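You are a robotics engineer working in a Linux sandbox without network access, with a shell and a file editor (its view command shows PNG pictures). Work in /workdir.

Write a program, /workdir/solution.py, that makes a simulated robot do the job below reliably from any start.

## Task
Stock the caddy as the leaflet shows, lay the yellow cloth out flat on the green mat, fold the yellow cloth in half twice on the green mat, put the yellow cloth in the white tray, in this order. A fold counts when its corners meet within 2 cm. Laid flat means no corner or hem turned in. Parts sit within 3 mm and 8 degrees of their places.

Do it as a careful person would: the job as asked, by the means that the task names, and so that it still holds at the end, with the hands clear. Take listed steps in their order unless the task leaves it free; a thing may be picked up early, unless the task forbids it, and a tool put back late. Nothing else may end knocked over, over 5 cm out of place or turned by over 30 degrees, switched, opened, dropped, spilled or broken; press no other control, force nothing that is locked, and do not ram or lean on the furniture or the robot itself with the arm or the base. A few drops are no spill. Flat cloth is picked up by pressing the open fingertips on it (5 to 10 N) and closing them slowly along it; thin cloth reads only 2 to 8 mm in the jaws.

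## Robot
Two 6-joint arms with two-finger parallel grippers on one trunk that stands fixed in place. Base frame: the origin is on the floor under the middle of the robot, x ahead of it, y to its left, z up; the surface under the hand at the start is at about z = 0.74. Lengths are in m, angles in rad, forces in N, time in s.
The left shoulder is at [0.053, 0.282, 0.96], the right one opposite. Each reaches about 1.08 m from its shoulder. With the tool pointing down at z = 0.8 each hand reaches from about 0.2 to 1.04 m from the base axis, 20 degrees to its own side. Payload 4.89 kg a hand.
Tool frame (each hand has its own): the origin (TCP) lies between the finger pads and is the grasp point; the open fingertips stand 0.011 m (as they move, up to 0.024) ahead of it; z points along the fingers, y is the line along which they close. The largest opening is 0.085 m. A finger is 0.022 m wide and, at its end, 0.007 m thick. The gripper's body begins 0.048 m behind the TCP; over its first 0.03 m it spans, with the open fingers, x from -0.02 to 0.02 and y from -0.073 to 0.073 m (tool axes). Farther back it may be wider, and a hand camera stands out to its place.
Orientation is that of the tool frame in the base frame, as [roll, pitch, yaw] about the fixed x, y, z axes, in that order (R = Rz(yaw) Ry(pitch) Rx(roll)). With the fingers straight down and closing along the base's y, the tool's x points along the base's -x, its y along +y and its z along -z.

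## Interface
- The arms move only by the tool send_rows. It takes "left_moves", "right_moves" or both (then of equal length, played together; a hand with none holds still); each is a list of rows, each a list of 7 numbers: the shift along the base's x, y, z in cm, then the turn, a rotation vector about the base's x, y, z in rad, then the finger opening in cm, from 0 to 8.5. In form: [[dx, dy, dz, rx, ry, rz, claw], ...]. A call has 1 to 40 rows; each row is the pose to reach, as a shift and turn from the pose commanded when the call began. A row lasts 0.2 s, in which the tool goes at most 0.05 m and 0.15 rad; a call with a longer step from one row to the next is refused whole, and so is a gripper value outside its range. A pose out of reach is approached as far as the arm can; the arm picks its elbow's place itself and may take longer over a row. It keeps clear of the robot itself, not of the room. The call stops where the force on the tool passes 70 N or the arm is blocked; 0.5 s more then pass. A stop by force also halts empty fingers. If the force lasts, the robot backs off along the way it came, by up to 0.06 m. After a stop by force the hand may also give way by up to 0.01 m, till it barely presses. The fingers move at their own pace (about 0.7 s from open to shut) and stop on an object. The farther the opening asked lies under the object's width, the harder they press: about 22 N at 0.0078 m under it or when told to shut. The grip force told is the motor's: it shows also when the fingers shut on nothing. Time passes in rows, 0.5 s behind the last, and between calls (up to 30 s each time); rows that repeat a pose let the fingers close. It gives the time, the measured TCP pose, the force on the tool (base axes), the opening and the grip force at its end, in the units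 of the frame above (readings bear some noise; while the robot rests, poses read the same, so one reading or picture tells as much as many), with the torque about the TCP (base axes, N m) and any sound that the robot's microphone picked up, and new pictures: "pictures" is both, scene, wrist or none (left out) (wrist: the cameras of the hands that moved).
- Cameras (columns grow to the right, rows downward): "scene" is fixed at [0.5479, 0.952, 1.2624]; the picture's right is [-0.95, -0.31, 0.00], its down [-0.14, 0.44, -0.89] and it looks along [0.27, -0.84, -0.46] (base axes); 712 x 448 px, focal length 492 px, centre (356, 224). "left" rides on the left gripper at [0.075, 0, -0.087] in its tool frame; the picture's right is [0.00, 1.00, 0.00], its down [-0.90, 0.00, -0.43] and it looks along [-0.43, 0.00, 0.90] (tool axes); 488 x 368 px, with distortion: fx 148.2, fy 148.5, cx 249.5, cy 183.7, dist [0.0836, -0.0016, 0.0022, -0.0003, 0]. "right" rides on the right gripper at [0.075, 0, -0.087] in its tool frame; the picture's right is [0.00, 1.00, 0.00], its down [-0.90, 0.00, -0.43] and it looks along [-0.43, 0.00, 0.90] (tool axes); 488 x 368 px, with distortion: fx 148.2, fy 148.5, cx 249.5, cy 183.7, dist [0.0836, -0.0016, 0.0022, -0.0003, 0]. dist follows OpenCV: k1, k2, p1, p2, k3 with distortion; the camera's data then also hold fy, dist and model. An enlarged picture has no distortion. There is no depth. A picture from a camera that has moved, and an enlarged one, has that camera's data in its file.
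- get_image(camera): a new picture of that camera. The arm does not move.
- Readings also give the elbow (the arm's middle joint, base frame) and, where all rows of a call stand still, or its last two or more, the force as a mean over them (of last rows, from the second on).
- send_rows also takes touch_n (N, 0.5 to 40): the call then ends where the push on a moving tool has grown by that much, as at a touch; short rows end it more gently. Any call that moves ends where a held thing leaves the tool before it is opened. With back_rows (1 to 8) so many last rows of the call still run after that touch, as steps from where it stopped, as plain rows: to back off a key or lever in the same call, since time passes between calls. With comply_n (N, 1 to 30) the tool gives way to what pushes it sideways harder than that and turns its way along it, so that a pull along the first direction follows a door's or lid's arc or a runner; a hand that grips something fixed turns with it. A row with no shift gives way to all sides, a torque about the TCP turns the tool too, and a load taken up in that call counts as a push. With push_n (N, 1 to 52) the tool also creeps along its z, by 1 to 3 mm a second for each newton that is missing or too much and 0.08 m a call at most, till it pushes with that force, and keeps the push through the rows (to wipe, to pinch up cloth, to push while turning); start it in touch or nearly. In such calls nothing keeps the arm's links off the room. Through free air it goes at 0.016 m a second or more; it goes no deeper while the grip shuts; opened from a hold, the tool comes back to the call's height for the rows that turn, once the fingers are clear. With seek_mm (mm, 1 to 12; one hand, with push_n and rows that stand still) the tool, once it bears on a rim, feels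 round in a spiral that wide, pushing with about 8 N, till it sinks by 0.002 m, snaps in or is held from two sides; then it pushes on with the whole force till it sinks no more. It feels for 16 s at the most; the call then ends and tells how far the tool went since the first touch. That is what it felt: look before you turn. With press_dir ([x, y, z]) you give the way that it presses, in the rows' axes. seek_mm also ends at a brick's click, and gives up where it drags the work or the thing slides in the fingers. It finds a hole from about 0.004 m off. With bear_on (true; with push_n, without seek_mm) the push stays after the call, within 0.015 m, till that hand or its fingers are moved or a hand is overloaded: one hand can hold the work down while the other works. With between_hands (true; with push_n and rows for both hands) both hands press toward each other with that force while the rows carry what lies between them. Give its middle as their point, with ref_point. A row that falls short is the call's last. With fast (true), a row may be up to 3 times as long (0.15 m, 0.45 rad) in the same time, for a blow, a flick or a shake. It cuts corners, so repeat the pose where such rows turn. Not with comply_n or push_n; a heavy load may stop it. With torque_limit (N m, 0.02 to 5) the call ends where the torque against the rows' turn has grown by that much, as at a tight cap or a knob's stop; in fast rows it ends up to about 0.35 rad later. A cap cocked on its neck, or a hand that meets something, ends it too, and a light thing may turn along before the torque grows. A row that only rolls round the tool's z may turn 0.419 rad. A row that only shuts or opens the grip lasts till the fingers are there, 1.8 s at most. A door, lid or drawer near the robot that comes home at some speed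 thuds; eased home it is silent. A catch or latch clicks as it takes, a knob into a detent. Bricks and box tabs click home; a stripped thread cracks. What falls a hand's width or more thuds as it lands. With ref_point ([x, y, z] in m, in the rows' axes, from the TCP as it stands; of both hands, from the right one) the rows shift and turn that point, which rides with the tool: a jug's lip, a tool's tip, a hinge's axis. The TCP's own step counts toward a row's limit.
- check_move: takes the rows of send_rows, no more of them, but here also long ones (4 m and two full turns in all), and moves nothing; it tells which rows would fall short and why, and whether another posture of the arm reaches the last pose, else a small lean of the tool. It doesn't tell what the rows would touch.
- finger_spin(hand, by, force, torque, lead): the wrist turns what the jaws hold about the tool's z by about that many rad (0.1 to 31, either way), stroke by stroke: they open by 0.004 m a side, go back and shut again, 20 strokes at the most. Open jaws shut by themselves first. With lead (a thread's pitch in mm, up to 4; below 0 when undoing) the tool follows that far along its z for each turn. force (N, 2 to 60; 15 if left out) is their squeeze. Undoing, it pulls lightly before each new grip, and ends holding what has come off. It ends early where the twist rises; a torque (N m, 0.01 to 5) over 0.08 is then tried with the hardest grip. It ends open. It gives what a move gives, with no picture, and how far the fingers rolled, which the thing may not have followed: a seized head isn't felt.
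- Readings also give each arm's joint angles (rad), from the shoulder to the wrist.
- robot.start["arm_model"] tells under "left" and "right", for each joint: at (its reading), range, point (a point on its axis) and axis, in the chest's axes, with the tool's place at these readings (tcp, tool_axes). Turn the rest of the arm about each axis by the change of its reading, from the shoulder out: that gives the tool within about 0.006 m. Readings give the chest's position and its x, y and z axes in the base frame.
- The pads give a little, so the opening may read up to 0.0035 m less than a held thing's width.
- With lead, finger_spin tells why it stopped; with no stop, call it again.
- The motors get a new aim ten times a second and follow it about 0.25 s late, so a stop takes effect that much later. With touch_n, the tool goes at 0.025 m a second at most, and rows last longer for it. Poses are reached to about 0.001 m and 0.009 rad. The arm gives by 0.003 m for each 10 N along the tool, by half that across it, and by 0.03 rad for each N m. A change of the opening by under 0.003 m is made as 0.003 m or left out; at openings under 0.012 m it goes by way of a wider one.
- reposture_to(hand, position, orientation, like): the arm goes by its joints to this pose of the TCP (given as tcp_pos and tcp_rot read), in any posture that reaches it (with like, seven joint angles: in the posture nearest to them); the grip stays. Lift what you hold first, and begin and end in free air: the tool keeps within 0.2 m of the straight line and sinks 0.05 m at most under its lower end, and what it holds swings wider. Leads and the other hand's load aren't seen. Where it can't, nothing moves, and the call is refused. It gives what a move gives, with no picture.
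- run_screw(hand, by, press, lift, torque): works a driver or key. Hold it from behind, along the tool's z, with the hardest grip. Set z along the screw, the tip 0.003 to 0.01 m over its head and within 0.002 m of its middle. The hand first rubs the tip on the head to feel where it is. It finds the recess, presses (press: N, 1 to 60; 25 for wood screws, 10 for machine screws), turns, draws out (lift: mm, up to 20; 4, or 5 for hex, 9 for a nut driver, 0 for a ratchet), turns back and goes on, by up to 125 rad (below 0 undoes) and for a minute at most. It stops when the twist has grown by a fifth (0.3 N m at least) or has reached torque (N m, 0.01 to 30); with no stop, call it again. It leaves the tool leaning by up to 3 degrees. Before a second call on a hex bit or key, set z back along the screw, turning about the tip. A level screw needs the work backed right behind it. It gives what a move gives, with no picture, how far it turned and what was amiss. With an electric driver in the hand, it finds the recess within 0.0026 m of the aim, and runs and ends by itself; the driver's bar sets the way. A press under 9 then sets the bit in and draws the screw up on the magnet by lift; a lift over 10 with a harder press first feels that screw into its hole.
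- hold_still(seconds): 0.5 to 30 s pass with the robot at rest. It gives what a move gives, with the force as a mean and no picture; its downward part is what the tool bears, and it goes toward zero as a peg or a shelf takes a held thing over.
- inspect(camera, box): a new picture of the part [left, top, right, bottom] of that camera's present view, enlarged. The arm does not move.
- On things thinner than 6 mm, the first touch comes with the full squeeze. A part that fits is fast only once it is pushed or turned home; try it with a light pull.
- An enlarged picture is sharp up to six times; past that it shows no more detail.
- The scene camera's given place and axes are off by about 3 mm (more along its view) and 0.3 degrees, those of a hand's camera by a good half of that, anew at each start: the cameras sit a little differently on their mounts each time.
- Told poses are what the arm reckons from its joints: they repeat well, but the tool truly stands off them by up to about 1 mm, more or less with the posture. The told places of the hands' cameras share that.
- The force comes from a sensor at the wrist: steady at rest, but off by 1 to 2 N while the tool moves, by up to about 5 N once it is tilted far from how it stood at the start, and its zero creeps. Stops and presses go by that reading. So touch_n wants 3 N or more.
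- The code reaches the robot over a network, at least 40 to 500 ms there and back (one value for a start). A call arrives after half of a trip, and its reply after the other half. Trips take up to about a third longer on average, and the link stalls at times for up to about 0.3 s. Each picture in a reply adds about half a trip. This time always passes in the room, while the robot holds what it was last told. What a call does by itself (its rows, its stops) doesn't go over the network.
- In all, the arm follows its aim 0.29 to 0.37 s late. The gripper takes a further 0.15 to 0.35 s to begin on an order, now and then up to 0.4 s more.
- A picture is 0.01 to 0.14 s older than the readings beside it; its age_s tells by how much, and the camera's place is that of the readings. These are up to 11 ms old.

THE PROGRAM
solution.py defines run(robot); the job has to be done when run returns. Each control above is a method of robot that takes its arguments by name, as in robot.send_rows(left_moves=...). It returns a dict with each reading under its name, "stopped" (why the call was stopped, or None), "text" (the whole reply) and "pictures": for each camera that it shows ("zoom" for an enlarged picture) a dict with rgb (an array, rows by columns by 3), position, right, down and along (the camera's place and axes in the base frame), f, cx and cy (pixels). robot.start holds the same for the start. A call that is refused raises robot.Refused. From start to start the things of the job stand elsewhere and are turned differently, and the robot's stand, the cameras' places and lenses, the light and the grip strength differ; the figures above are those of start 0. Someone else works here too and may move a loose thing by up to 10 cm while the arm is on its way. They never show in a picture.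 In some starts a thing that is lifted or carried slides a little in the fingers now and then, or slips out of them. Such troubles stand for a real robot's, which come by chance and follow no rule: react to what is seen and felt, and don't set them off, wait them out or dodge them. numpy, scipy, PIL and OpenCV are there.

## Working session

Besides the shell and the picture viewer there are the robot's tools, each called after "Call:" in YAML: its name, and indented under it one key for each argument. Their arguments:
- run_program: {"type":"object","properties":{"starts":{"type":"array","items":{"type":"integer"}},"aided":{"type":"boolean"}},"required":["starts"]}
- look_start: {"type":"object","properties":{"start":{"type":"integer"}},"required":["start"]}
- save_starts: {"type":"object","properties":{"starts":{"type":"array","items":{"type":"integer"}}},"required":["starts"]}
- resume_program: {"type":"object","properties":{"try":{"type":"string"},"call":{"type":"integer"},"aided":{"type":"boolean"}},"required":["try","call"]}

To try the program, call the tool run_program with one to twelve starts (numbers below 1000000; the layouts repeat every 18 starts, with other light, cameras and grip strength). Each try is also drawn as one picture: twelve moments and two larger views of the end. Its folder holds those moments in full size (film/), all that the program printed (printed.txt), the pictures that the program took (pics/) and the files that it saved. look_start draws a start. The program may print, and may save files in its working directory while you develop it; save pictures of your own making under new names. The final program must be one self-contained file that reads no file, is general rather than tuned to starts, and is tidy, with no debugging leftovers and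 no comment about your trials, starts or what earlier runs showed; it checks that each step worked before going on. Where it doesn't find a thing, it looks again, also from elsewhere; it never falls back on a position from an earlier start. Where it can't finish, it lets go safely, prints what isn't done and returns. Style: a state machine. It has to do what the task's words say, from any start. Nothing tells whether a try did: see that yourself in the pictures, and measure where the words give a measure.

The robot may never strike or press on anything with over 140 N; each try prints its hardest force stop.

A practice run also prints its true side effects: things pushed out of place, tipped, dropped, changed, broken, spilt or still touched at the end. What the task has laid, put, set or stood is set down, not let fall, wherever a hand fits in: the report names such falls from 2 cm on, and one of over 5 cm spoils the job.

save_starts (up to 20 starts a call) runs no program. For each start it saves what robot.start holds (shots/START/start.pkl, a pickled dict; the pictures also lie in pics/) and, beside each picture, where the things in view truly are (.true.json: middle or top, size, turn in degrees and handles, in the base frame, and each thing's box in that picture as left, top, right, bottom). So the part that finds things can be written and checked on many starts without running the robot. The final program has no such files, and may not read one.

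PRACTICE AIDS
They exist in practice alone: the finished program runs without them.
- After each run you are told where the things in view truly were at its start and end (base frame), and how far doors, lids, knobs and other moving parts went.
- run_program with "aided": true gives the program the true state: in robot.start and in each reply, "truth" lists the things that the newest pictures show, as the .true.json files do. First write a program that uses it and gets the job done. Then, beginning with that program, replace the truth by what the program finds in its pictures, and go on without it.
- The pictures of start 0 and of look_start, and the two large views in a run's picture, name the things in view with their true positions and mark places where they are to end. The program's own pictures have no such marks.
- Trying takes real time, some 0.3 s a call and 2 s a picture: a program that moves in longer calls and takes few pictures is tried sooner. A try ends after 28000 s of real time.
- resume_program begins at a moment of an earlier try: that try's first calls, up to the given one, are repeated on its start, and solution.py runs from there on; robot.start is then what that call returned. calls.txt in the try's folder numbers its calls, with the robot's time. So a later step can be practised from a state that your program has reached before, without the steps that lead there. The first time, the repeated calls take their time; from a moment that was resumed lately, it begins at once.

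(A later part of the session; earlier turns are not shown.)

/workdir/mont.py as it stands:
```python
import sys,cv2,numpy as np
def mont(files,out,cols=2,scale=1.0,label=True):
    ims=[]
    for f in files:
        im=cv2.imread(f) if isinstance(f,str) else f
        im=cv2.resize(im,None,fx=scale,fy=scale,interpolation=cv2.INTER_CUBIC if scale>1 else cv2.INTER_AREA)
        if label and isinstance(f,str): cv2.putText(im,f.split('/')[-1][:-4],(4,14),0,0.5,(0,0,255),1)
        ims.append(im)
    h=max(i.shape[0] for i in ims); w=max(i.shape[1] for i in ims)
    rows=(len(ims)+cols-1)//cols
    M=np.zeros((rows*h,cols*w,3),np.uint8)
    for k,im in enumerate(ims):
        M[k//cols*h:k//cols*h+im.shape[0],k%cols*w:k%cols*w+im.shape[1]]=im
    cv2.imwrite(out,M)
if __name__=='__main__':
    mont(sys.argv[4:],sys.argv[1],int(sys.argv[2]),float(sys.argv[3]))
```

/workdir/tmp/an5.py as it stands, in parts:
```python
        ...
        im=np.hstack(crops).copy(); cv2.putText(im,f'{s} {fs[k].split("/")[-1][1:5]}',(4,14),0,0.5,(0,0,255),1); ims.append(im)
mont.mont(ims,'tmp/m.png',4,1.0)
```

Call:
run_program:
  starts: [124,125,126,127,128,129,130,131,132,133,134,135]

```text
start 124: the program ran to its end; ended at 692 s after 386 calls; force stops 0; side effects: none; picture: runs/066_start124/film.png
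truly, at the start (base frame, m): air blower middle [0.794, 0.257, 0.802], turned -64.0 degrees; acetone dropper middle [0.699, 0.428, 0.785], turned -167.0 degrees; alcohol dropper middle [0.662, 0.134, 0.785], turned -87.0 degrees; swab tube middle [0.783, 0.162, 0.787], turned 123.0 degrees; inspection loupe middle [0.707, 0.202, 0.763], turned -107.0 degrees; lens tissue pack middle [0.778, 0.399, 0.771], turned -89.0 degrees; finger cot tub middle [0.715, 0.139, 0.765], turned -90.0 degrees; lens brush middle [0.727, 0.345, 0.786], turned -80.0 degrees; yellow cloth middle [0.775, -0.428, 0.759], its own corners [[0.732, -0.338, 0.746], [0.802, -0.37, 0.741], [0.82, -0.393, 0.755], [0.683, -0.495, 0.744]], 27% lying open; green mat top [0.87, -0.07, 0.742], turned -90.0 degrees; white tray top [0.998, -0.416, 0.744], turned -94.0 degrees
truly, at the end (base frame, m): air blower middle [0.971, 0.375, 0.81], turned -65.0 degrees; acetone dropper middle [0.971, 0.305, 0.793], turned -124.0 degrees; alcohol dropper middle [0.971, 0.248, 0.793], turned -44.0 degrees; swab tube middle [0.972, 0.194, 0.795], turned 123.0 degrees; inspection loupe middle [0.905, 0.382, 0.771], turned -81.0 degrees; lens tissue pack middle [0.905, 0.308, 0.779], turned -90.0 degrees; finger cot tub middle [0.905, 0.238, 0.773], turned -90.0 degrees; lens brush middle [0.906, 0.19, 0.794], turned -28.0 degrees; yellow cloth middle [0.989, -0.413, 0.749], its own corners [[0.942, -0.323, 0.745], [0.943, -0.326, 0.747], [0.943, -0.323, 0.748], [0.942, -0.329, 0.752]], 25% lying open; green mat top [0.87, -0.07, 0.742], turned -90.0 degrees; white tray top [0.998, -0.416, 0.744], turned -94.0 degrees
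truly, parts that move: brown mailer right inner wall turns from 90 (shut) to 0 (open) degrees: -0 at the start, -0 to -0 on the way, -0 at the end; brown mailer right wall top turns from 90 (shut) to 0 (open) degrees: -0 at the start, -0 to -0 on the way, -0 at the end; brown mailer right outer wall turns from 90 (shut) to 0 (open) degrees: -0 at the start, -0 to -0 on the way, -0 at the end
All done.

start 125: the program ran to its end; ended at 895 s after 532 calls; force stops 0; side effects: optics cloth is still touched; picture: runs/066_start125/film.png
truly, at the start (base frame, m): air blower middle [0.676, 0.33, 0.802], turned -2.0 degrees; acetone dropper middle [0.728, 0.593, 0.785], turned 71.0 degrees; alcohol dropper middle [0.741, 0.317, 0.785], turned -140.0 degrees; swab tube middle [0.792, 0.563, 0.787], turned 125.0 degrees; inspection loupe middle [0.762, 0.238, 0.763], turned 16.0 degrees; lens tissue pack middle [0.768, 0.439, 0.771], turned 40.0 degrees; finger cot tub middle [0.659, 0.476, 0.765], turned -86.0 degrees; lens brush middle [0.698, 0.403, 0.786], turned -71.0 degrees; yellow cloth middle [0.727, -0.405, 0.759], its own corners [[0.695, -0.316, 0.745], [0.756, -0.347, 0.741], [0.781, -0.371, 0.757], [0.64, -0.485, 0.741]], 26% lying open; green mat top [0.82, -0.02, 0.742], turned -90.0 degrees; white tray top [0.947, -0.345, 0.744], turned -77.0 degrees; cleaning caddy middle [0.89, 0.34, 0.754], turned -90.0 degrees
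truly, at the end (base frame, m): air blower middle [0.921, 0.425, 0.81], turned -2.0 degrees; acetone dropper middle [0.922, 0.356, 0.793], turned 71.0 degrees; alcohol dropper middle [0.921, 0.299, 0.793], turned -141.0 degrees; swab tube middle [0.922, 0.243, 0.795], turned 120.0 degrees; inspection loupe middle [0.855, 0.433, 0.771], turned 41.0 degrees; lens tissue pack middle [0.857, 0.357, 0.779], turned 90.0 degrees; finger cot tub middle [0.856, 0.288, 0.773], turned -35.0 degrees; lens brush middle [0.856, 0.24, 0.794], turned -20.0 degrees; yellow cloth middle [0.713, 0.106, 0.826], its own corners [[0.643, 0.166, 0.743], [0.921, 0.135, 0.827], [0.691, 0.031, 0.743], [0.546, 0.095, 0.899]], 29% lying open; green mat top [0.82, -0.02, 0.742], turned -90.0 degrees; white tray top [0.947, -0.345, 0.744], turned -77.0 degrees; cleaning caddy middle [0.89, 0.34, 0.754], turned -90.0 degrees; leaflet middle [1.113, 0.244, 0.873], turned -81.0 degrees
truly, parts that move: brown mailer right inner wall turns from 90 (shut) to 0 (open) degrees: -0 at the start, -0 to -0 on the way, -0 at the end; brown mailer right wall top turns from 90 (shut) to 0 (open) degrees: -0 at the start, -0 to -0 on the way, -0 at the end; brown mailer right back ear turns from 90 (shut) to 0 (open) degrees: 0 at the start, 0 to 0 on the way, 0 at the end; brown mailer right outer wall turns from 90 (shut) to 0 (open) degrees: -0 at the start, -0 to -0 on the way, -0 at the end
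put: stopped in row 5 (left hand): the held thing left the tool; the commanded pose is now the measured one
check_tray: the cloth hangs out of the tray
first_corner: the cloth hangs bunched
second_corner: the second corner doesn't trail open
recover: the right hand fell short
recover: the right hand fell short
recover: the right hand fell short
Not done: laying the cloth out flat, folding it twice, putting it in the tray

start 126: the program ran to its end; ended at 1415 s after 841 calls; force stops 0; side effects: none; picture: runs/066_start126/film.png
truly, at the start (base frame, m): air blower middle [0.714, 0.305, 0.802], turned -87.0 degrees; acetone dropper middle [0.736, 0.206, 0.785], turned 82.0 degrees; alcohol dropper middle [0.827, 0.185, 0.785], turned 103.0 degrees; swab tube middle [0.786, 0.275, 0.787], turned 131.0 degrees; inspection loupe middle [0.674, 0.237, 0.763], turned -80.0 degrees; lens tissue pack middle [0.709, 0.521, 0.771], turned 114.0 degrees; finger cot tub middle [0.777, 0.381, 0.765], turned -3.0 degrees; lens brush middle [0.696, 0.436, 0.786], turned -100.0 degrees; yellow cloth middle [0.731, -0.386, 0.759], its own corners [[0.697, -0.3, 0.741], [0.743, -0.351, 0.741], [0.735, -0.356, 0.778], [0.627, -0.472, 0.741]], 29% lying open; green mat top [0.82, -0.02, 0.742], turned -90.0 degrees; white tray top [0.999, -0.338, 0.744], turned -70.0 degrees; white tray middle [0.999, -0.338, 0.752], turned -70.0 degrees
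truly, at the end (base frame, m): air blower middle [0.922, 0.426, 0.81], turned -87.0 degrees; acetone dropper middle [0.922, 0.355, 0.793], turned 83.0 degrees; alcohol dropper middle [0.921, 0.299, 0.793], turned 103.0 degrees; swab tube middle [0.922, 0.245, 0.795], turned 131.0 degrees; inspection loupe middle [0.855, 0.432, 0.771], turned -54.0 degrees; lens tissue pack middle [0.856, 0.359, 0.779], turned 90.0 degrees; finger cot tub middle [0.856, 0.288, 0.773], turned -5.0 degrees; lens brush middle [0.856, 0.24, 0.794], turned -48.0 degrees; yellow cloth middle [0.72, 0.002, 0.744], its own corners [[0.869, 0.068, 0.747], [0.866, 0.056, 0.743], [0.576, 0.072, 0.734], [0.579, 0.066, 0.753]], 49% lying open; green mat top [0.82, -0.02, 0.742], turned -90.0 degrees; white tray top [0.998, -0.342, 0.744], turned -72.0 degrees; cleaning caddy middle [0.89, 0.34, 0.754], turned -90.0 degrees
truly, parts that move: brown mailer right inner wall turns from 90 (shut) to 0 (open) degrees: -0 at the start, -0 to -0 on the way, -0 at the end; brown mailer right wall top turns from 90 (shut) to 0 (open) degrees: -0 at the start, -0 to -0 on the way, -0 at the end; brown mailer right outer wall turns from 90 (shut) to 0 (open) degrees: -0 at the start, -0 to -0 on the way, -0 at the end
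even_corners: the tray doesn't show
third_corner: the third corner doesn't trail open
fold_twice: the corners of the first fold don't meet
Not done: laying the cloth out flat, folding it twice, putting it in the tray

start 127: the program ran to its end; ended at 700 s after 383 calls; force stops 0; side effects: none; picture: runs/066_start127/film.png
truly, at the start (base frame, m): air blower middle [0.829, 0.534, 0.802], turned 78.0 degrees; acetone dropper middle [0.76, 0.582, 0.785], turned 126.0 degrees; alcohol dropper middle [0.748, 0.435, 0.785], turned -114.0 degrees; swab tube middle [0.816, 0.217, 0.787], turned 15.0 degrees; inspection loupe middle [0.782, 0.289, 0.763], turned -80.0 degrees; lens tissue pack middle [0.706, 0.213, 0.771], turned -151.0 degrees; finger cot tub middle [0.784, 0.362, 0.765], turned 28.0 degrees; lens brush middle [0.805, 0.416, 0.786], turned -81.0 degrees; yellow cloth middle [0.774, -0.375, 0.757], its own corners [[0.737, -0.29, 0.75], [0.803, -0.334, 0.741], [0.824, -0.336, 0.752], [0.682, -0.425, 0.741]], 24% lying open; green mat top [0.87, -0.02, 0.742], turned -90.0 degrees; white tray top [1.061, -0.327, 0.744], turned -83.0 degrees
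truly, at the end (base frame, m): air blower middle [0.972, 0.425, 0.81], turned 78.0 degrees; acetone dropper middle [0.971, 0.356, 0.793], turned 169.0 degrees; alcohol dropper middle [0.971, 0.298, 0.793], turned -71.0 degrees; swab tube middle [0.972, 0.243, 0.795], turned 16.0 degrees; inspection loupe middle [0.905, 0.433, 0.771], turned -53.0 degrees; lens tissue pack middle [0.905, 0.357, 0.779], turned -90.0 degrees; finger cot tub middle [0.905, 0.288, 0.773], turned 73.0 degrees; lens brush middle [0.906, 0.241, 0.794], turned -30.0 degrees; yellow cloth middle [1.019, -0.331, 0.748], its own corners [[0.96, -0.247, 0.745], [0.962, -0.249, 0.747], [0.965, -0.249, 0.748], [0.958, -0.257, 0.749]], 26% lying open; green mat top [0.87, -0.02, 0.742], turned -90.0 degrees; white tray top [1.028, -0.332, 0.744], turned -82.0 degrees
truly, parts that move: brown mailer right inner wall turns from 90 (shut) to 0 (open) degrees: -0 at the start, -0 to -0 on the way, -0 at the end; brown mailer right wall top turns from 90 (shut) to 0 (open) degrees: -0 at the start, -0 to -0 on the way, -0 at the end; brown mailer right back ear turns from 90 (shut) to 0 (open) degrees: 0 at the start, 0 to 0 on the way, 0 at the end; brown mailer right outer wall turns from 90 (shut) to 0 (open) degrees: -0 at the start, -0 to -0 on the way, -0 at the end
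All done.

start 128: the program ran to its end; ended at 858 s after 516 calls; force stops 0; side effects: none; picture: runs/066_start128/film.png
truly, at the start (base frame, m): air blower middle [0.675, 0.298, 0.802], turned 11.0 degrees; acetone dropper middle [0.912, 0.545, 0.785], turned -122.0 degrees; alcohol dropper middle [0.726, 0.484, 0.785], turned 168.0 degrees; swab tube middle [0.782, 0.422, 0.787], turned -135.0 degrees; inspection loupe middle [0.601, 0.021, 0.763], turned 76.0 degrees; lens tissue pack middle [0.716, 0.566, 0.771], turned 134.0 degrees; finger cot tub middle [0.784, 0.277, 0.765], turned -65.0 degrees; lens brush middle [0.658, 0.426, 0.786], turned -96.0 degrees; yellow cloth middle [0.73, -0.333, 0.757], its own corners [[0.696, -0.244, 0.741], [0.782, -0.28, 0.742], [0.783, -0.289, 0.746], [0.622, -0.39, 0.741]], 26% lying open; green mat top [0.82, -0.02, 0.742], turned -90.0 degrees; white tray top [1.053, -0.322, 0.744], turned -55.0 degrees; cleaning caddy middle [0.89, 0.34, 0.754], turned -90.0 degrees
truly, at the end (base frame, m): air blower middle [0.922, 0.423, 0.81], turned 19.0 degrees; acetone dropper middle [0.921, 0.353, 0.793], turned -120.0 degrees; alcohol dropper middle [0.92, 0.296, 0.793], turned 169.0 degrees; swab tube middle [0.92, 0.243, 0.795], turned -133.0 degrees; inspection loupe middle [0.856, 0.43, 0.771], turned 103.0 degrees; lens tissue pack middle [0.855, 0.357, 0.779], turned 89.0 degrees; finger cot tub middle [0.855, 0.287, 0.773], turned -66.0 degrees; lens brush middle [0.855, 0.238, 0.794], turned -44.0 degrees; yellow cloth middle [1.018, -0.345, 0.749], its own corners [[0.923, -0.305, 0.749], [0.927, -0.31, 0.747], [0.924, -0.31, 0.745], [0.927, -0.313, 0.753]], 26% lying open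; green mat top [0.82, -0.02, 0.742], turned -90.0 degrees; white tray top [1.024, -0.343, 0.744], turned -55.0 degrees; cleaning caddy middle [0.89, 0.339, 0.754], turned -90.0 degrees
truly, parts that move: brown mailer right inner wall turns from 90 (shut) to 0 (open) degrees: -0 at the start, -0 to -0 on the way, -0 at the end; brown mailer right lid wing turns from 90 (shut) to 0 (open) degrees: 0 at the start, 0 to 0 on the way, 0 at the end; brown mailer right wall top turns from 90 (shut) to 0 (open) degrees: -0 at the start, -0 to -0 on the way, -0 at the end; brown mailer right outer wall turns from 90 (shut) to 0 (open) degrees: -0 at the start, -0 to -0 on the way, -0 at the end
second_corner: the second corner doesn't trail open
All done.

start 129: the program ran to its end; ended at 914 s after 490 calls; force stops 0; side effects: none; picture: runs/066_start129/film.png
truly, at the start (base frame, m): air blower middle [0.745, 0.204, 0.802], turned 85.0 degrees; acetone dropper middle [0.623, 0.156, 0.785], turned 19.0 degrees; alcohol dropper middle [0.877, 0.483, 0.785], turned -155.0 degrees; swab tube middle [0.637, 0.403, 0.787], turned 43.0 degrees; inspection loupe middle [0.798, 0.128, 0.764], turned 34.0 degrees; lens tissue pack middle [0.653, 0.484, 0.771], turned -76.0 degrees; finger cot tub middle [0.77, 0.273, 0.765], turned 15.0 degrees; lens brush middle [0.636, 0.274, 0.786], turned -95.0 degrees; yellow cloth middle [0.739, -0.445, 0.758], its own corners [[0.695, -0.36, 0.744], [0.763, -0.383, 0.742], [0.787, -0.411, 0.759], [0.634, -0.516, 0.741]], 30% lying open; green mat top [0.82, -0.07, 0.742], turned -90.0 degrees; white tray top [1.005, -0.379, 0.744], turned -88.0 degrees; cleaning caddy middle [0.89, 0.29, 0.754],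 turned -90.0 degrees
truly, at the end (base frame, m): air blower middle [0.923, 0.376, 0.81], turned 85.0 degrees; acetone dropper middle [0.923, 0.306, 0.793], turned 22.0 degrees; alcohol dropper middle [0.921, 0.249, 0.793], turned -155.0 degrees; swab tube middle [0.921, 0.195, 0.795], turned 77.0 degrees; inspection loupe middle [0.856, 0.382, 0.771], turned 60.0 degrees; lens tissue pack middle [0.857, 0.309, 0.779], turned -90.0 degrees; finger cot tub middle [0.857, 0.239, 0.773], turned 15.0 degrees; lens brush middle [0.856, 0.191, 0.794], turned -43.0 degrees; yellow cloth middle [0.991, -0.355, 0.75], its own corners [[0.95, -0.274, 0.745], [0.947, -0.281, 0.747], [0.922, -0.275, 0.754], [0.917, -0.285, 0.757]], 27% lying open; green mat top [0.82, -0.07, 0.742], turned -90.0 degrees; white tray top [1.005, -0.379, 0.744], turned -88.0 degrees; cleaning caddy middle [0.89, 0.29, 0.754], turned -90.0 degrees
truly, parts that move: brown mailer right inner wall turns from 90 (shut) to 0 (open) degrees: -0 at the start, -0 to -0 on the way, -0 at the end; brown mailer right wall top turns from 90 (shut) to 0 (open) degrees: -0 at the start, -0 to -0 on the way, -0 at the end; brown mailer right outer wall turns from 90 (shut) to 0 (open) degrees: -0 at the start, -0 to -0 on the way, -0 at the end
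second_corner: the second corner doesn't trail open
All done.

start 130: the program ran to its end; ended at 642 s after 379 calls; force stops 0; side effects: none; picture: runs/066_start130/film.png
truly, at the start (base frame, m): air blower middle [0.719, 0.278, 0.802], turned -97.0 degrees; acetone dropper middle [0.621, 0.379, 0.785], turned -100.0 degrees; alcohol dropper middle [0.65, 0.483, 0.785], turned 34.0 degrees; swab tube middle [0.785, 0.213, 0.787], turned 52.0 degrees; inspection loupe middle [0.705, 0.195, 0.763], turned -122.0 degrees; lens tissue pack middle [0.751, 0.44, 0.771], turned -11.0 degrees; finger cot tub middle [0.765, 0.13, 0.765], turned -42.0 degrees; lens brush middle [0.629, 0.302, 0.786], turned -92.0 degrees; yellow cloth middle [0.708, -0.403, 0.758], its own corners [[0.668, -0.313, 0.741], [0.75, -0.349, 0.743], [0.763, -0.375, 0.75], [0.599, -0.436, 0.741]], 27% lying open; green mat top [0.82, -0.07, 0.742], turned -90.0 degrees; white tray top [1.015, -0.374, 0.744], turned -79.0 degrees; cleaning caddy middle [0.89, 0.29, 0.754], turned -90.0 degrees
truly, at the end (base frame, m): air blower middle [0.922, 0.376, 0.81], turned -97.0 degrees; acetone dropper middle [0.921, 0.306, 0.793], turned -100.0 degrees; alcohol dropper middle [0.921, 0.248, 0.793], turned 34.0 degrees; swab tube middle [0.921, 0.194, 0.795], turned 50.0 degrees; inspection loupe middle [0.855, 0.383, 0.771], turned -101.0 degrees; lens tissue pack middle [0.855, 0.307, 0.779], turned -90.0 degrees; finger cot tub middle [0.855, 0.238, 0.773], turned -39.0 degrees; lens brush middle [0.855, 0.191, 0.794], turned -40.0 degrees; yellow cloth middle [1.0, -0.369, 0.749], its own corners [[0.933, -0.302, 0.745], [0.936, -0.303, 0.746], [0.925,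 -0.299, 0.747], [0.923, -0.302, 0.747]], 27% lying open; green mat top [0.82, -0.07, 0.742], turned -90.0 degrees; white tray top [1.015, -0.374, 0.744], turned -79.0 degrees; cleaning caddy middle [0.89, 0.29, 0.754], turned -90.0 degrees
truly, parts that move: brown mailer right inner wall turns from 90 (shut) to 0 (open) degrees: -0 at the start, -0 to -0 on the way, -0 at the end; brown mailer right wall top turns from 90 (shut) to 0 (open) degrees: -0 at the start, -0 to -0 on the way, -0 at the end; brown mailer right outer wall turns from 90 (shut) to 0 (open) degrees: -0 at the start, -0 to -0 on the way, -0 at the end
All done.

start 131: the program ran to its end; ended at 612 s after 394 calls; force stops 0; side effects: none; picture: runs/066_start131/film.png
truly, at the start (base frame, m): air blower middle [0.781, 0.209, 0.802], turned -16.0 degrees; acetone dropper middle [0.707, 0.46, 0.785], turned -130.0 degrees; alcohol dropper middle [0.695, 0.191, 0.785], turned 140.0 degrees; swab tube middle [0.823, 0.289, 0.787], turned 0.0 degrees; inspection loupe middle [0.771, 0.308, 0.763], turned -100.0 degrees; lens tissue pack middle [0.785, 0.409, 0.771], turned 47.0 degrees; finger cot tub middle [0.786, 0.14, 0.765], turned -67.0 degrees; lens brush middle [0.689, 0.284, 0.786], turned -109.0 degrees; yellow cloth middle [0.771, -0.395, 0.758], its own corners [[0.725, -0.301, 0.741], [0.796, -0.323, 0.744], [0.807, -0.346, 0.767], [0.696, -0.52, 0.741]], 31% lying open; green mat top [0.87, -0.07, 0.742], turned -90.0 degrees; white tray top [1.092, -0.367, 0.744], turned -68.0 degrees; cleaning caddy middle [0.94, 0.29, 0.754], turned -90.0 degrees
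truly, at the end (base frame, m): air blower middle [0.971, 0.375, 0.81], turned -16.0 degrees; acetone dropper middle [0.971, 0.305, 0.793], turned -87.0 degrees; alcohol dropper middle [0.971, 0.247, 0.793], turned -177.0 degrees; swab tube middle [0.971, 0.195, 0.795], turned 1.0 degrees; inspection loupe middle [0.905, 0.382, 0.771], turned -73.0 degrees; lens tissue pack middle [0.905, 0.307, 0.779], turned 90.0 degrees; finger cot tub middle [0.905, 0.238, 0.773], turned -15.0 degrees; lens brush middle [0.905, 0.189, 0.794], turned -57.0 degrees; yellow cloth middle [1.037, -0.39, 0.749], its own corners [[0.95, -0.344, 0.745], [0.95, -0.346, 0.747], [0.949, -0.34, 0.748], [0.95, -0.353, 0.751]], 26% lying open; green mat top [0.87, -0.07, 0.742], turned -90.0 degrees; white tray top [1.056, -0.381, 0.744], turned -67.0 degrees
truly, parts that move: brown mailer right inner wall turns from 90 (shut) to 0 (open) degrees: -0 at the start, -0 to -0 on the way, -0 at the end; brown mailer right wall top turns from 90 (shut) to 0 (open) degrees: -0 at the start, -0 to -0 on the way, -0 at the end; brown mailer right outer wall turns from 90 (shut) to 0 (open) degrees: -0 at the start, -0 to -0 on the way, -0 at the end
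All done.

start 132: the program ran to its end; ended at 901 s after 427 calls; force stops 0; side effects: none; picture: runs/066_start132/film.png
truly, at the start (base frame, m): air blower middle [0.932, 0.526, 0.802], turned -87.0 degrees; acetone dropper middle [0.836, 0.424, 0.785], turned 69.0 degrees; alcohol dropper middle [0.761, 0.556, 0.785], turned -146.0 degrees; swab tube middle [0.687, 0.313, 0.787], turned -136.0 degrees; inspection loupe middle [0.747, 0.28, 0.763], turned 89.0 degrees; lens tissue pack middle [0.83, 0.284, 0.771], turned -103.0 degrees; finger cot tub middle [0.745, 0.198, 0.765], turned -87.0 degrees; lens brush middle [0.691, 0.266, 0.786], turned -101.0 degrees; yellow cloth middle [0.766, -0.376, 0.757], its own corners [[0.73, -0.285, 0.746], [0.806, -0.333, 0.743], [0.811, -0.349, 0.77], [0.663, -0.429, 0.741]], 30% lying open; green mat top [0.87, -0.02, 0.742], turned -90.0 degrees; white tray top [1.028, -0.371, 0.744], turned -73.0 degrees
truly, at the end (base frame, m): air blower middle [0.972, 0.424, 0.81], turned -79.0 degrees; acetone dropper middle [0.971, 0.354, 0.793], turned 113.0 degrees; alcohol dropper middle [0.971, 0.297, 0.793], turned -103.0 degrees; swab tube middle [0.972, 0.244, 0.795], turned -136.0 degrees; inspection loupe middle [0.906, 0.432, 0.771], turned 113.0 degrees; lens tissue pack middle [0.906, 0.357, 0.779], turned -90.0 degrees; finger cot tub middle [0.906, 0.289, 0.773], turned -44.0 degrees; lens brush middle [0.905, 0.24, 0.794], turned -52.0 degrees; yellow cloth middle [1.015, -0.379, 0.749], its own corners [[0.932, -0.325, 0.745], [0.935, -0.327, 0.747], [0.931, -0.318, 0.747], [0.933, -0.33, 0.751]], 26% lying open; green mat top [0.87, -0.02, 0.742], turned -90.0 degrees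; white tray top [1.027, -0.372, 0.744], turned -73.0 degrees
truly, parts that move: brown mailer right inner wall turns from 90 (shut) to 0 (open) degrees: -0 at the start, -0 to -0 on the way, -0 at the end; brown mailer right lid wing turns from 90 (shut) to 0 (open) degrees: 0 at the start, 0 to 0 on the way, 0 at the end; brown mailer right wall top turns from 90 (shut) to 0 (open) degrees: -0 at the start, -0 to -0 on the way, -0 at the end; brown mailer right outer wall turns from 90 (shut) to 0 (open) degrees: -0 at the start, -0 to -0 on the way, -0 at the end; brown mailer right back ear turns from 90 (shut) to 0 (open) degrees: 0 at the start, 0 to 0 on the way, 0 at the end
put: stopped in row 5 (left hand): the held thing left the tool; the commanded pose is now the measured one
put: the finger cot tub doesn't go into its pocket
All done.

start 133: the program ran to its end; ended at 622 s after 381 calls; force stops 0; side effects: none; picture: runs/066_start133/film.png
truly, at the start (base frame, m): air blower middle [0.815, 0.31, 0.802], turned -40.0 degrees; acetone dropper middle [0.798, 0.562, 0.785], turned 101.0 degrees; alcohol dropper middle [0.81, 0.221, 0.785], turned -75.0 degrees; swab tube middle [0.708, 0.237, 0.787], turned 93.0 degrees; inspection loupe middle [0.735, 0.331, 0.763], turned 83.0 degrees; lens tissue pack middle [0.808, 0.402, 0.771], turned 130.0 degrees; finger cot tub middle [0.704, 0.493, 0.765], turned 166.0 degrees; lens brush middle [0.803, 0.462, 0.786], turned -96.0 degrees; yellow cloth middle [0.773, -0.378, 0.759], its own corners [[0.745, -0.283, 0.741], [0.819, -0.326, 0.743], [0.809, -0.346, 0.771], [0.672, -0.433, 0.741]], 25% lying open; green mat top [0.87, -0.02, 0.742], turned -90.0 degrees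; white tray top [1.007, -0.346, 0.744], turned -83.0 degrees
truly, at the end (base frame, m): air blower middle [0.973, 0.426, 0.81], turned -40.0 degrees; acetone dropper middle [0.971, 0.355, 0.793], turned 144.0 degrees; alcohol dropper middle [0.971, 0.298, 0.793], turned -33.0 degrees; swab tube middle [0.972, 0.245, 0.795], turned 93.0 degrees; inspection loupe middle [0.906, 0.433, 0.771], turned 110.0 degrees; lens tissue pack middle [0.907, 0.358, 0.779], turned 90.0 degrees; finger cot tub middle [0.906, 0.288, 0.773], turned -141.0 degrees; lens brush middle [0.906, 0.24, 0.794], turned -44.0 degrees; yellow cloth middle [1.005, -0.342, 0.749], its own corners [[0.937, -0.27, 0.745], [0.939, -0.271, 0.747], [0.934, -0.265, 0.748], [0.933, -0.276, 0.752]], 27% lying open; green mat top [0.87, -0.02, 0.742], turned -90.0 degrees; white tray top [1.007, -0.346, 0.744], turned -83.0 degrees
truly, parts that move: brown mailer right inner wall turns from 90 (shut) to 0 (open) degrees: -0 at the start, -0 to -0 on the way, -0 at the end; brown mailer right wall top turns from 90 (shut) to 0 (open) degrees: -0 at the start, -0 to -0 on the way, -0 at the end; brown mailer right back ear turns from 90 (shut) to 0 (open) degrees: 0 at the start, 0 to 0 on the way, 0 at the end; brown mailer right outer wall turns from 90 (shut) to 0 (open) degrees: -0 at the start, -0 to -0 on the way, -0 at the end
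All done.

start 134: the program ran to its end; ended at 892 s after 545 calls; force stops 0; side effects: none; picture: runs/066_start134/film.png
truly, at the start (base frame, m): air blower middle [0.771, 0.219, 0.802], turned -117.0 degrees; acetone dropper middle [0.771, 0.43, 0.785], turned -159.0 degrees; alcohol dropper middle [0.758, 0.141, 0.785], turned -93.0 degrees; swab tube middle [0.733, 0.493, 0.787], turned -97.0 degrees; inspection loupe middle [0.654, 0.203, 0.763], turned -70.0 degrees; lens tissue pack middle [0.618, 0.311, 0.771], turned 104.0 degrees; finger cot tub middle [0.683, 0.374, 0.765], turned -55.0 degrees; lens brush middle [0.764, 0.288, 0.786], turned -69.0 degrees; yellow cloth middle [0.733, -0.369, 0.759], its own corners [[0.694, -0.279, 0.741], [0.772, -0.318, 0.742], [0.783, -0.343, 0.754], [0.63, -0.43, 0.741]], 28% lying open; green mat top [0.82, -0.07, 0.742], turned -90.0 degrees; white tray top [0.958, -0.396, 0.744], turned -89.0 degrees; cleaning caddy middle [0.89, 0.29, 0.754], turned -90.0 degrees; white tray middle [0.958, -0.396, 0.752], turned -89.0 degrees
truly, at the end (base frame, m): air blower middle [0.922, 0.374, 0.81], turned -119.0 degrees; acetone dropper middle [0.92, 0.304, 0.793], turned -160.0 degrees; alcohol dropper middle [0.919, 0.248, 0.793], turned -94.0 degrees; swab tube middle [0.919, 0.194, 0.795], turned -98.0 degrees; inspection loupe middle [0.855, 0.381, 0.771], turned -44.0 degrees; lens tissue pack middle [0.855, 0.309, 0.779], turned 89.0 degrees; finger cot tub middle [0.854, 0.238, 0.773], turned -56.0 degrees; lens brush middle [0.852, 0.191, 0.794], turned -17.0 degrees; yellow cloth middle [0.953, -0.399, 0.749], its own corners [[0.892, -0.314, 0.747], [0.892, -0.323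, 0.747], [0.891, -0.321, 0.745], [0.891, -0.326, 0.752]], 26% lying open; green mat top [0.82, -0.07, 0.742], turned -90.0 degrees; white tray top [0.958, -0.396, 0.744], turned -89.0 degrees; cleaning caddy middle [0.888, 0.29, 0.754], turned -91.0 degrees
truly, parts that move: brown mailer right inner wall turns from 90 (shut) to 0 (open) degrees: -0 at the start, -0 to -0 on the way, -0 at the end; brown mailer right wall top turns from 90 (shut) to 0 (open) degrees: -0 at the start, -0 to -0 on the way, -0 at the end; brown mailer right outer wall turns from 90 (shut) to 0 (open) degrees: -0 at the start, -0 to -0 on the way, -0 at the end
check_folds: the corners of the second fold don't meet
All done.

start 135: the program ran to its end; ended at 1207 s after 729 calls; force stops 0; side effects: none; picture: runs/066_start135/film.png
truly, at the start (base frame, m): air blower middle [0.709, 0.272, 0.802], turned 57.0 degrees; acetone dropper middle [0.805, 0.45, 0.785], turned -109.0 degrees; alcohol dropper middle [0.752, 0.354, 0.785], turned 64.0 degrees; swab tube middle [0.7, 0.594, 0.787], turned 168.0 degrees; inspection loupe middle [0.832, 0.269, 0.763], turned 149.0 degrees; lens tissue pack middle [0.827, 0.598, 0.771], turned 101.0 degrees; finger cot tub middle [0.727, 0.415, 0.765], turned 109.0 degrees; lens brush middle [0.819, 0.521, 0.786], turned -87.0 degrees; yellow cloth middle [0.787, -0.271, 0.758], its own corners [[0.751, -0.176, 0.741], [0.821, -0.203, 0.743], [0.835, -0.226, 0.755], [0.692, -0.365, 0.741]], 26% lying open; green mat top [0.87, 0.03, 0.742], turned -90.0 degrees; white tray top [1.056, -0.307, 0.744], turned -88.0 degrees
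truly, at the end (base frame, m): air blower middle [0.972, 0.473, 0.81], turned 58.0 degrees; acetone dropper middle [0.973, 0.403, 0.793], turned -75.0 degrees; alcohol dropper middle [0.971, 0.346, 0.793], turned 107.0 degrees; swab tube middle [0.972, 0.291, 0.795], turned -150.0 degrees; inspection loupe middle [0.905, 0.48, 0.771], turned 175.0 degrees; lens tissue pack middle [0.905, 0.406, 0.779], turned 90.0 degrees; finger cot tub middle [0.906, 0.335, 0.773], turned 110.0 degrees; lens brush middle [0.906, 0.288, 0.794], turned -35.0 degrees; yellow cloth middle [1.051, -0.299, 0.75], its own corners [[1.01, -0.203, 0.747], [1.007, -0.214, 0.746], [1.01, -0.211, 0.745], [1.004, -0.216, 0.75]], 26% lying open; green mat top [0.87, 0.03, 0.742], turned -90.0 degrees; white tray top [1.05, -0.309, 0.744], turned -90.0 degrees
truly, parts that move: brown mailer right inner wall turns from 90 (shut) to 0 (open) degrees: -0 at the start, -0 to -0 on the way, -0 at the end; brown mailer right back ear turns from 90 (shut) to 0 (open) degrees: 0 at the start, 0 to 0 on the way, 0 at the end; brown mailer right lid wing turns from 90 (shut) to 0 (open) degrees: 0 at the start, 0 to 0 on the way, 0 at the end; brown mailer right wall top turns from 90 (shut) to 0 (open) degrees: -0 at the start, -0 to -0 on the way, -0 at the end; brown mailer right outer wall turns from 90 (shut) to 0 (open) degrees: -0 at the start, -0 to -0 on the way, -0 at the end
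third_corner: the third corner doesn't trail open
check_folds: the corners of the second fold don't meet
first_corner: the cloth hangs bunched
All done.
```

```bash
cd /workdir; ls -l --time-style=full-iso runs/066_start1*/calls.txt | awk '{print $7,$9}'; for s in 125 126 129; do ls runs/066_start$s/pics | wc -l; done; ls runs/066_start129/pics | tail -12; ls runs/066_start126/pics | grep -v json | head -70 | tr '\n' ' '; ls runs/066_start125/pics | grep -v json | tr '\n' ' '
```

```text
00:00:00.000000000 runs/066_start124/calls.txt
00:00:00.000000000 runs/066_start125/calls.txt
00:00:00.000000000 runs/066_start126/calls.txt
00:00:00.000000000 runs/066_start127/calls.txt
00:00:00.000000000 runs/066_start128/calls.txt
00:00:00.000000000 runs/066_start129/calls.txt
00:00:00.000000000 runs/066_start130/calls.txt
00:00:00.000000000 runs/066_start131/calls.txt
00:00:00.000000000 runs/066_start132/calls.txt
00:00:00.000000000 runs/066_start133/calls.txt
00:00:00.000000000 runs/066_start134/calls.txt
00:00:00.000000000 runs/066_start135/calls.txt
238
382
216
512_zoom.json
512_zoom.png
514_zoom.json
514_zoom.png
522_zoom.json
522_zoom.png
531_zoom.json
531_zoom.png
539_zoom.json
539_zoom.png
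541_zoom.json
541_zoom.png
000_left.png 000_right.png 000_scene.png 001_left.png 001_right.png 005_zoom.png 007_zoom.png 010_zoom.png 012_zoom.png 015_zoom.png 018_zoom.png 020_zoom.png 024_zoom.png 031_zoom.png 038_zoom.png 041_zoom.png 042_zoom.png 045_zoom.png 052_zoom.png 059_zoom.png 062_zoom.png 063_zoom.png 066_zoom.png 073_zoom.png 080_zoom.png 082_zoom.png 083_zoom.png 087_zoom.png 093_zoom.png 101_zoom.png 103_zoom.png 104_zoom.png 108_zoom.png 114_zoom.png 121_zoom.png 123_zoom.png 124_zoom.png 128_zoom.png 134_zoom.png 141_zoom.png 143_zoom.png 144_zoom.png 147_zoom.png 153_zoom.png 160_zoom.png 162_zoom.png 163_zoom.png 166_zoom.png 172_zoom.png 179_zoom.png 181_zoom.png 184_zoom.png 188_zoom.png 190_zoom.png 192_zoom.png 194_zoom.png 196_zoom.png 209_zoom.png 212_zoom.png 215_zoom.png 219_zoom.png 222_zoom.png 225_zoom.png 252_zoom.png 255_zoom.png 258_zoom.png 261_zoom.png 286_zoom.png 289_zoom.png 292_zoom.png 000_left.png 000_right.png 000_scene.png 001_left.png 001_right.png 005_zoom.png 007_zoom.png 010_zoom.png 012_zoom.png 015_zoom.png 018_zoom.png 020_zoom.png 024_zoom.png 031_zoom.png 038_zoom.png 041_zoom.png 042_zoom.png 045_zoom.png 052_zoom.png 059_zoom.png 062_zoom.png 063_zoom.png 066_zoom.png 073_zoom.png 080_zoom.png 083_zoom.png 084_zoom.png 087_zoom.png 094_zoom.png 102_zoom.png 104_zoom.png 105_zoom.png 109_zoom.png 119_zoom.png 121_zoom.png 123_zoom.png 126_zoom.png 128_zoom.png 130_zoom.png 133_zoom.png 136_zoom.png 142_zoom.png 149_zoom.png 151_zoom.png 152_zoom.png 155_zoom.png 161_zoom.png 168_zoom.png 170_zoom.png 171_zoom.png 174_zoom.png 180_zoom.png 187_zoom.png 189_zoom.png 190_zoom.png 193_zoom.png 199_zoom.png 206_zoom.png 208_zoom.png 211_zoom.png 215_zoom.png 217_zoom.png 219_zoom.png 233_zoom.png 236_zoom.png 239_zoom.png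 242_zoom.png 245_zoom.png 248_zoom.png 252_zoom.png 255_zoom.png 279_zoom.png 282_zoom.png 285_zoom.png 288_zoom.png 291_zoom.png 313_zoom.png 340_zoom.png 342_zoom.png 364_zoom.png 366_zoom.png 384_zoom.png 386_zoom.png 389_zoom.png 407_zoom.png 409_zoom.png 416_zoom.png 418_zoom.png 425_zoom.png 427_zoom.png 440_zoom.png 443_zoom.png 446_zoom.png 451_zoom.png 454_zoom.png 457_zoom.png 467_zoom.png 469_zoom.png 482_zoom.png 485_zoom.png 488_zoom.png 491_zoom.png 494_zoom.png 497_zoom.png 500_zoom.png 503_zoom.png 525_zoom.png 528_zoom.png 531_zoom.png 534_zoom.png 537_zoom.png 540_zoom.png 543_zoom.png 546_zoom.png 549_zoom.png 552_zoom.png 556_zoom.png 565_zoom.png 568_zoom.png 
```

View /workdir/runs/066_start125/film.png

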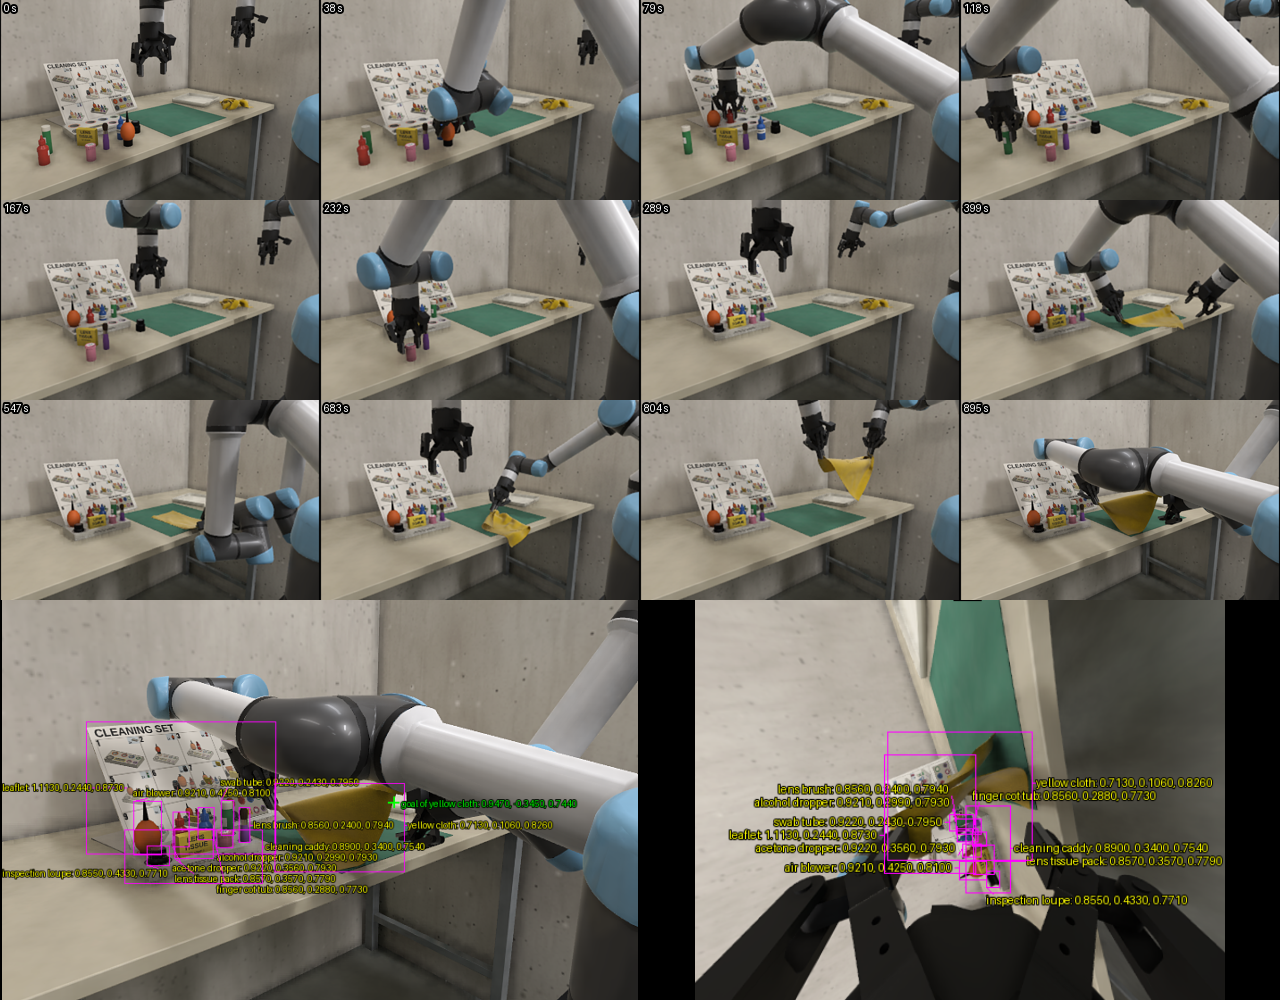

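```bash
cd /workdir && tail -n 22 runs/066_start125/calls.txt | cut -c1-220; cat tmp/mont.py | head -20; cat tmp/off.py; python3 - <<'E'
import sys; sys.path.insert(0,'tmp')
import cv2, mont, glob
def pics(s,names):
    out=[]
    for n in names:
        im=cv2.imread(f'runs/066_start{s}/pics/{n}_zoom.png'); im=cv2.resize(im,(400,int(400*im.shape[0]/im.shape[1]))); im=cv2.copyMakeBorder(im,0,max(0,340-im.shape[0]),0,0,0)[:340]
        cv2.putText(im,f'{s} {n}',(4,18),0,0.7,(0,0,255),2); out.append(im)
    return out
def names(s): return sorted(f.split('/')[-1][:3] for f in glob.glob(f'runs/066_start{s}/pics/*_zoom.png'))
print(names(126)[68:100]); print(names(129)[-12:])
ims=pics(125,['384','386','389','407','409','416','418','425','427'])+pics(129,names(129)[-7:])
mont.mont(ims,'tmp/m.png',4,1.0)
E
```

```text
511 862.3 s inspect
512 863.5 s send_rows
513 864.6 s send_rows
514 864.8 s inspect
515 869.0 s send_rows
516 871.6 s send_rows
517 873.6 s send_rows
518 875.0 s send_rows
519 876.5 s send_rows
520 877.5 s send_rows
521 879.1 s send_rows
522 880.5 s send_rows
523 881.9 s send_rows
524 883.5 s send_rows
525 885.2 s send_rows
526 886.9 s send_rows
527 887.9 s send_rows
528 890.1 s send_rows
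529 891.2 s send_rows
530 893.1 s send_rows
531 894.3 s send_rows
532 895.3 s send_rows
import sys,glob,json,cv2,numpy as np,importlib.util
def load(path='solution.py'):
    sp=importlib.util.spec_from_file_location('S',path); S=importlib.util.module_from_spec(sp); sp.loader.exec_module(S); return S
def view(S,f):
    d=json.load(open(f[:-4]+'.json')); d['rgb']=cv2.imread(f)[...,::-1].copy(); return S.View(d)
def pal(S,run):
    p={}
    for h,s in (('left',1),('right',-1)):
        p[h]=S.Palette(); p[h].learn(view(S,f'{run}/pics/001_{h}.png'),s)
    return p
def zs(run): return sorted(glob.glob(f'{run}/pics/*_zoom.png'),key=lambda f:int(f.split('/')[-1].split('_')[0]))
def num(f): return int(f.split('/')[-1].split('_')[0])
['305', '308', '311', '314', '317', '320', '323', '326', '354', '357', '378', '380', '398', '400', '403', '406', '408', '424', '426', '428', '434', '436', '448', '451', '454', '457', '463', '466', '469', '472', '475', '480']
['448', '471', '473', '491', '493', '496', '512', '514', '522', '531', '539', '541']cat: tmp/mont.py: No such file or directory
```

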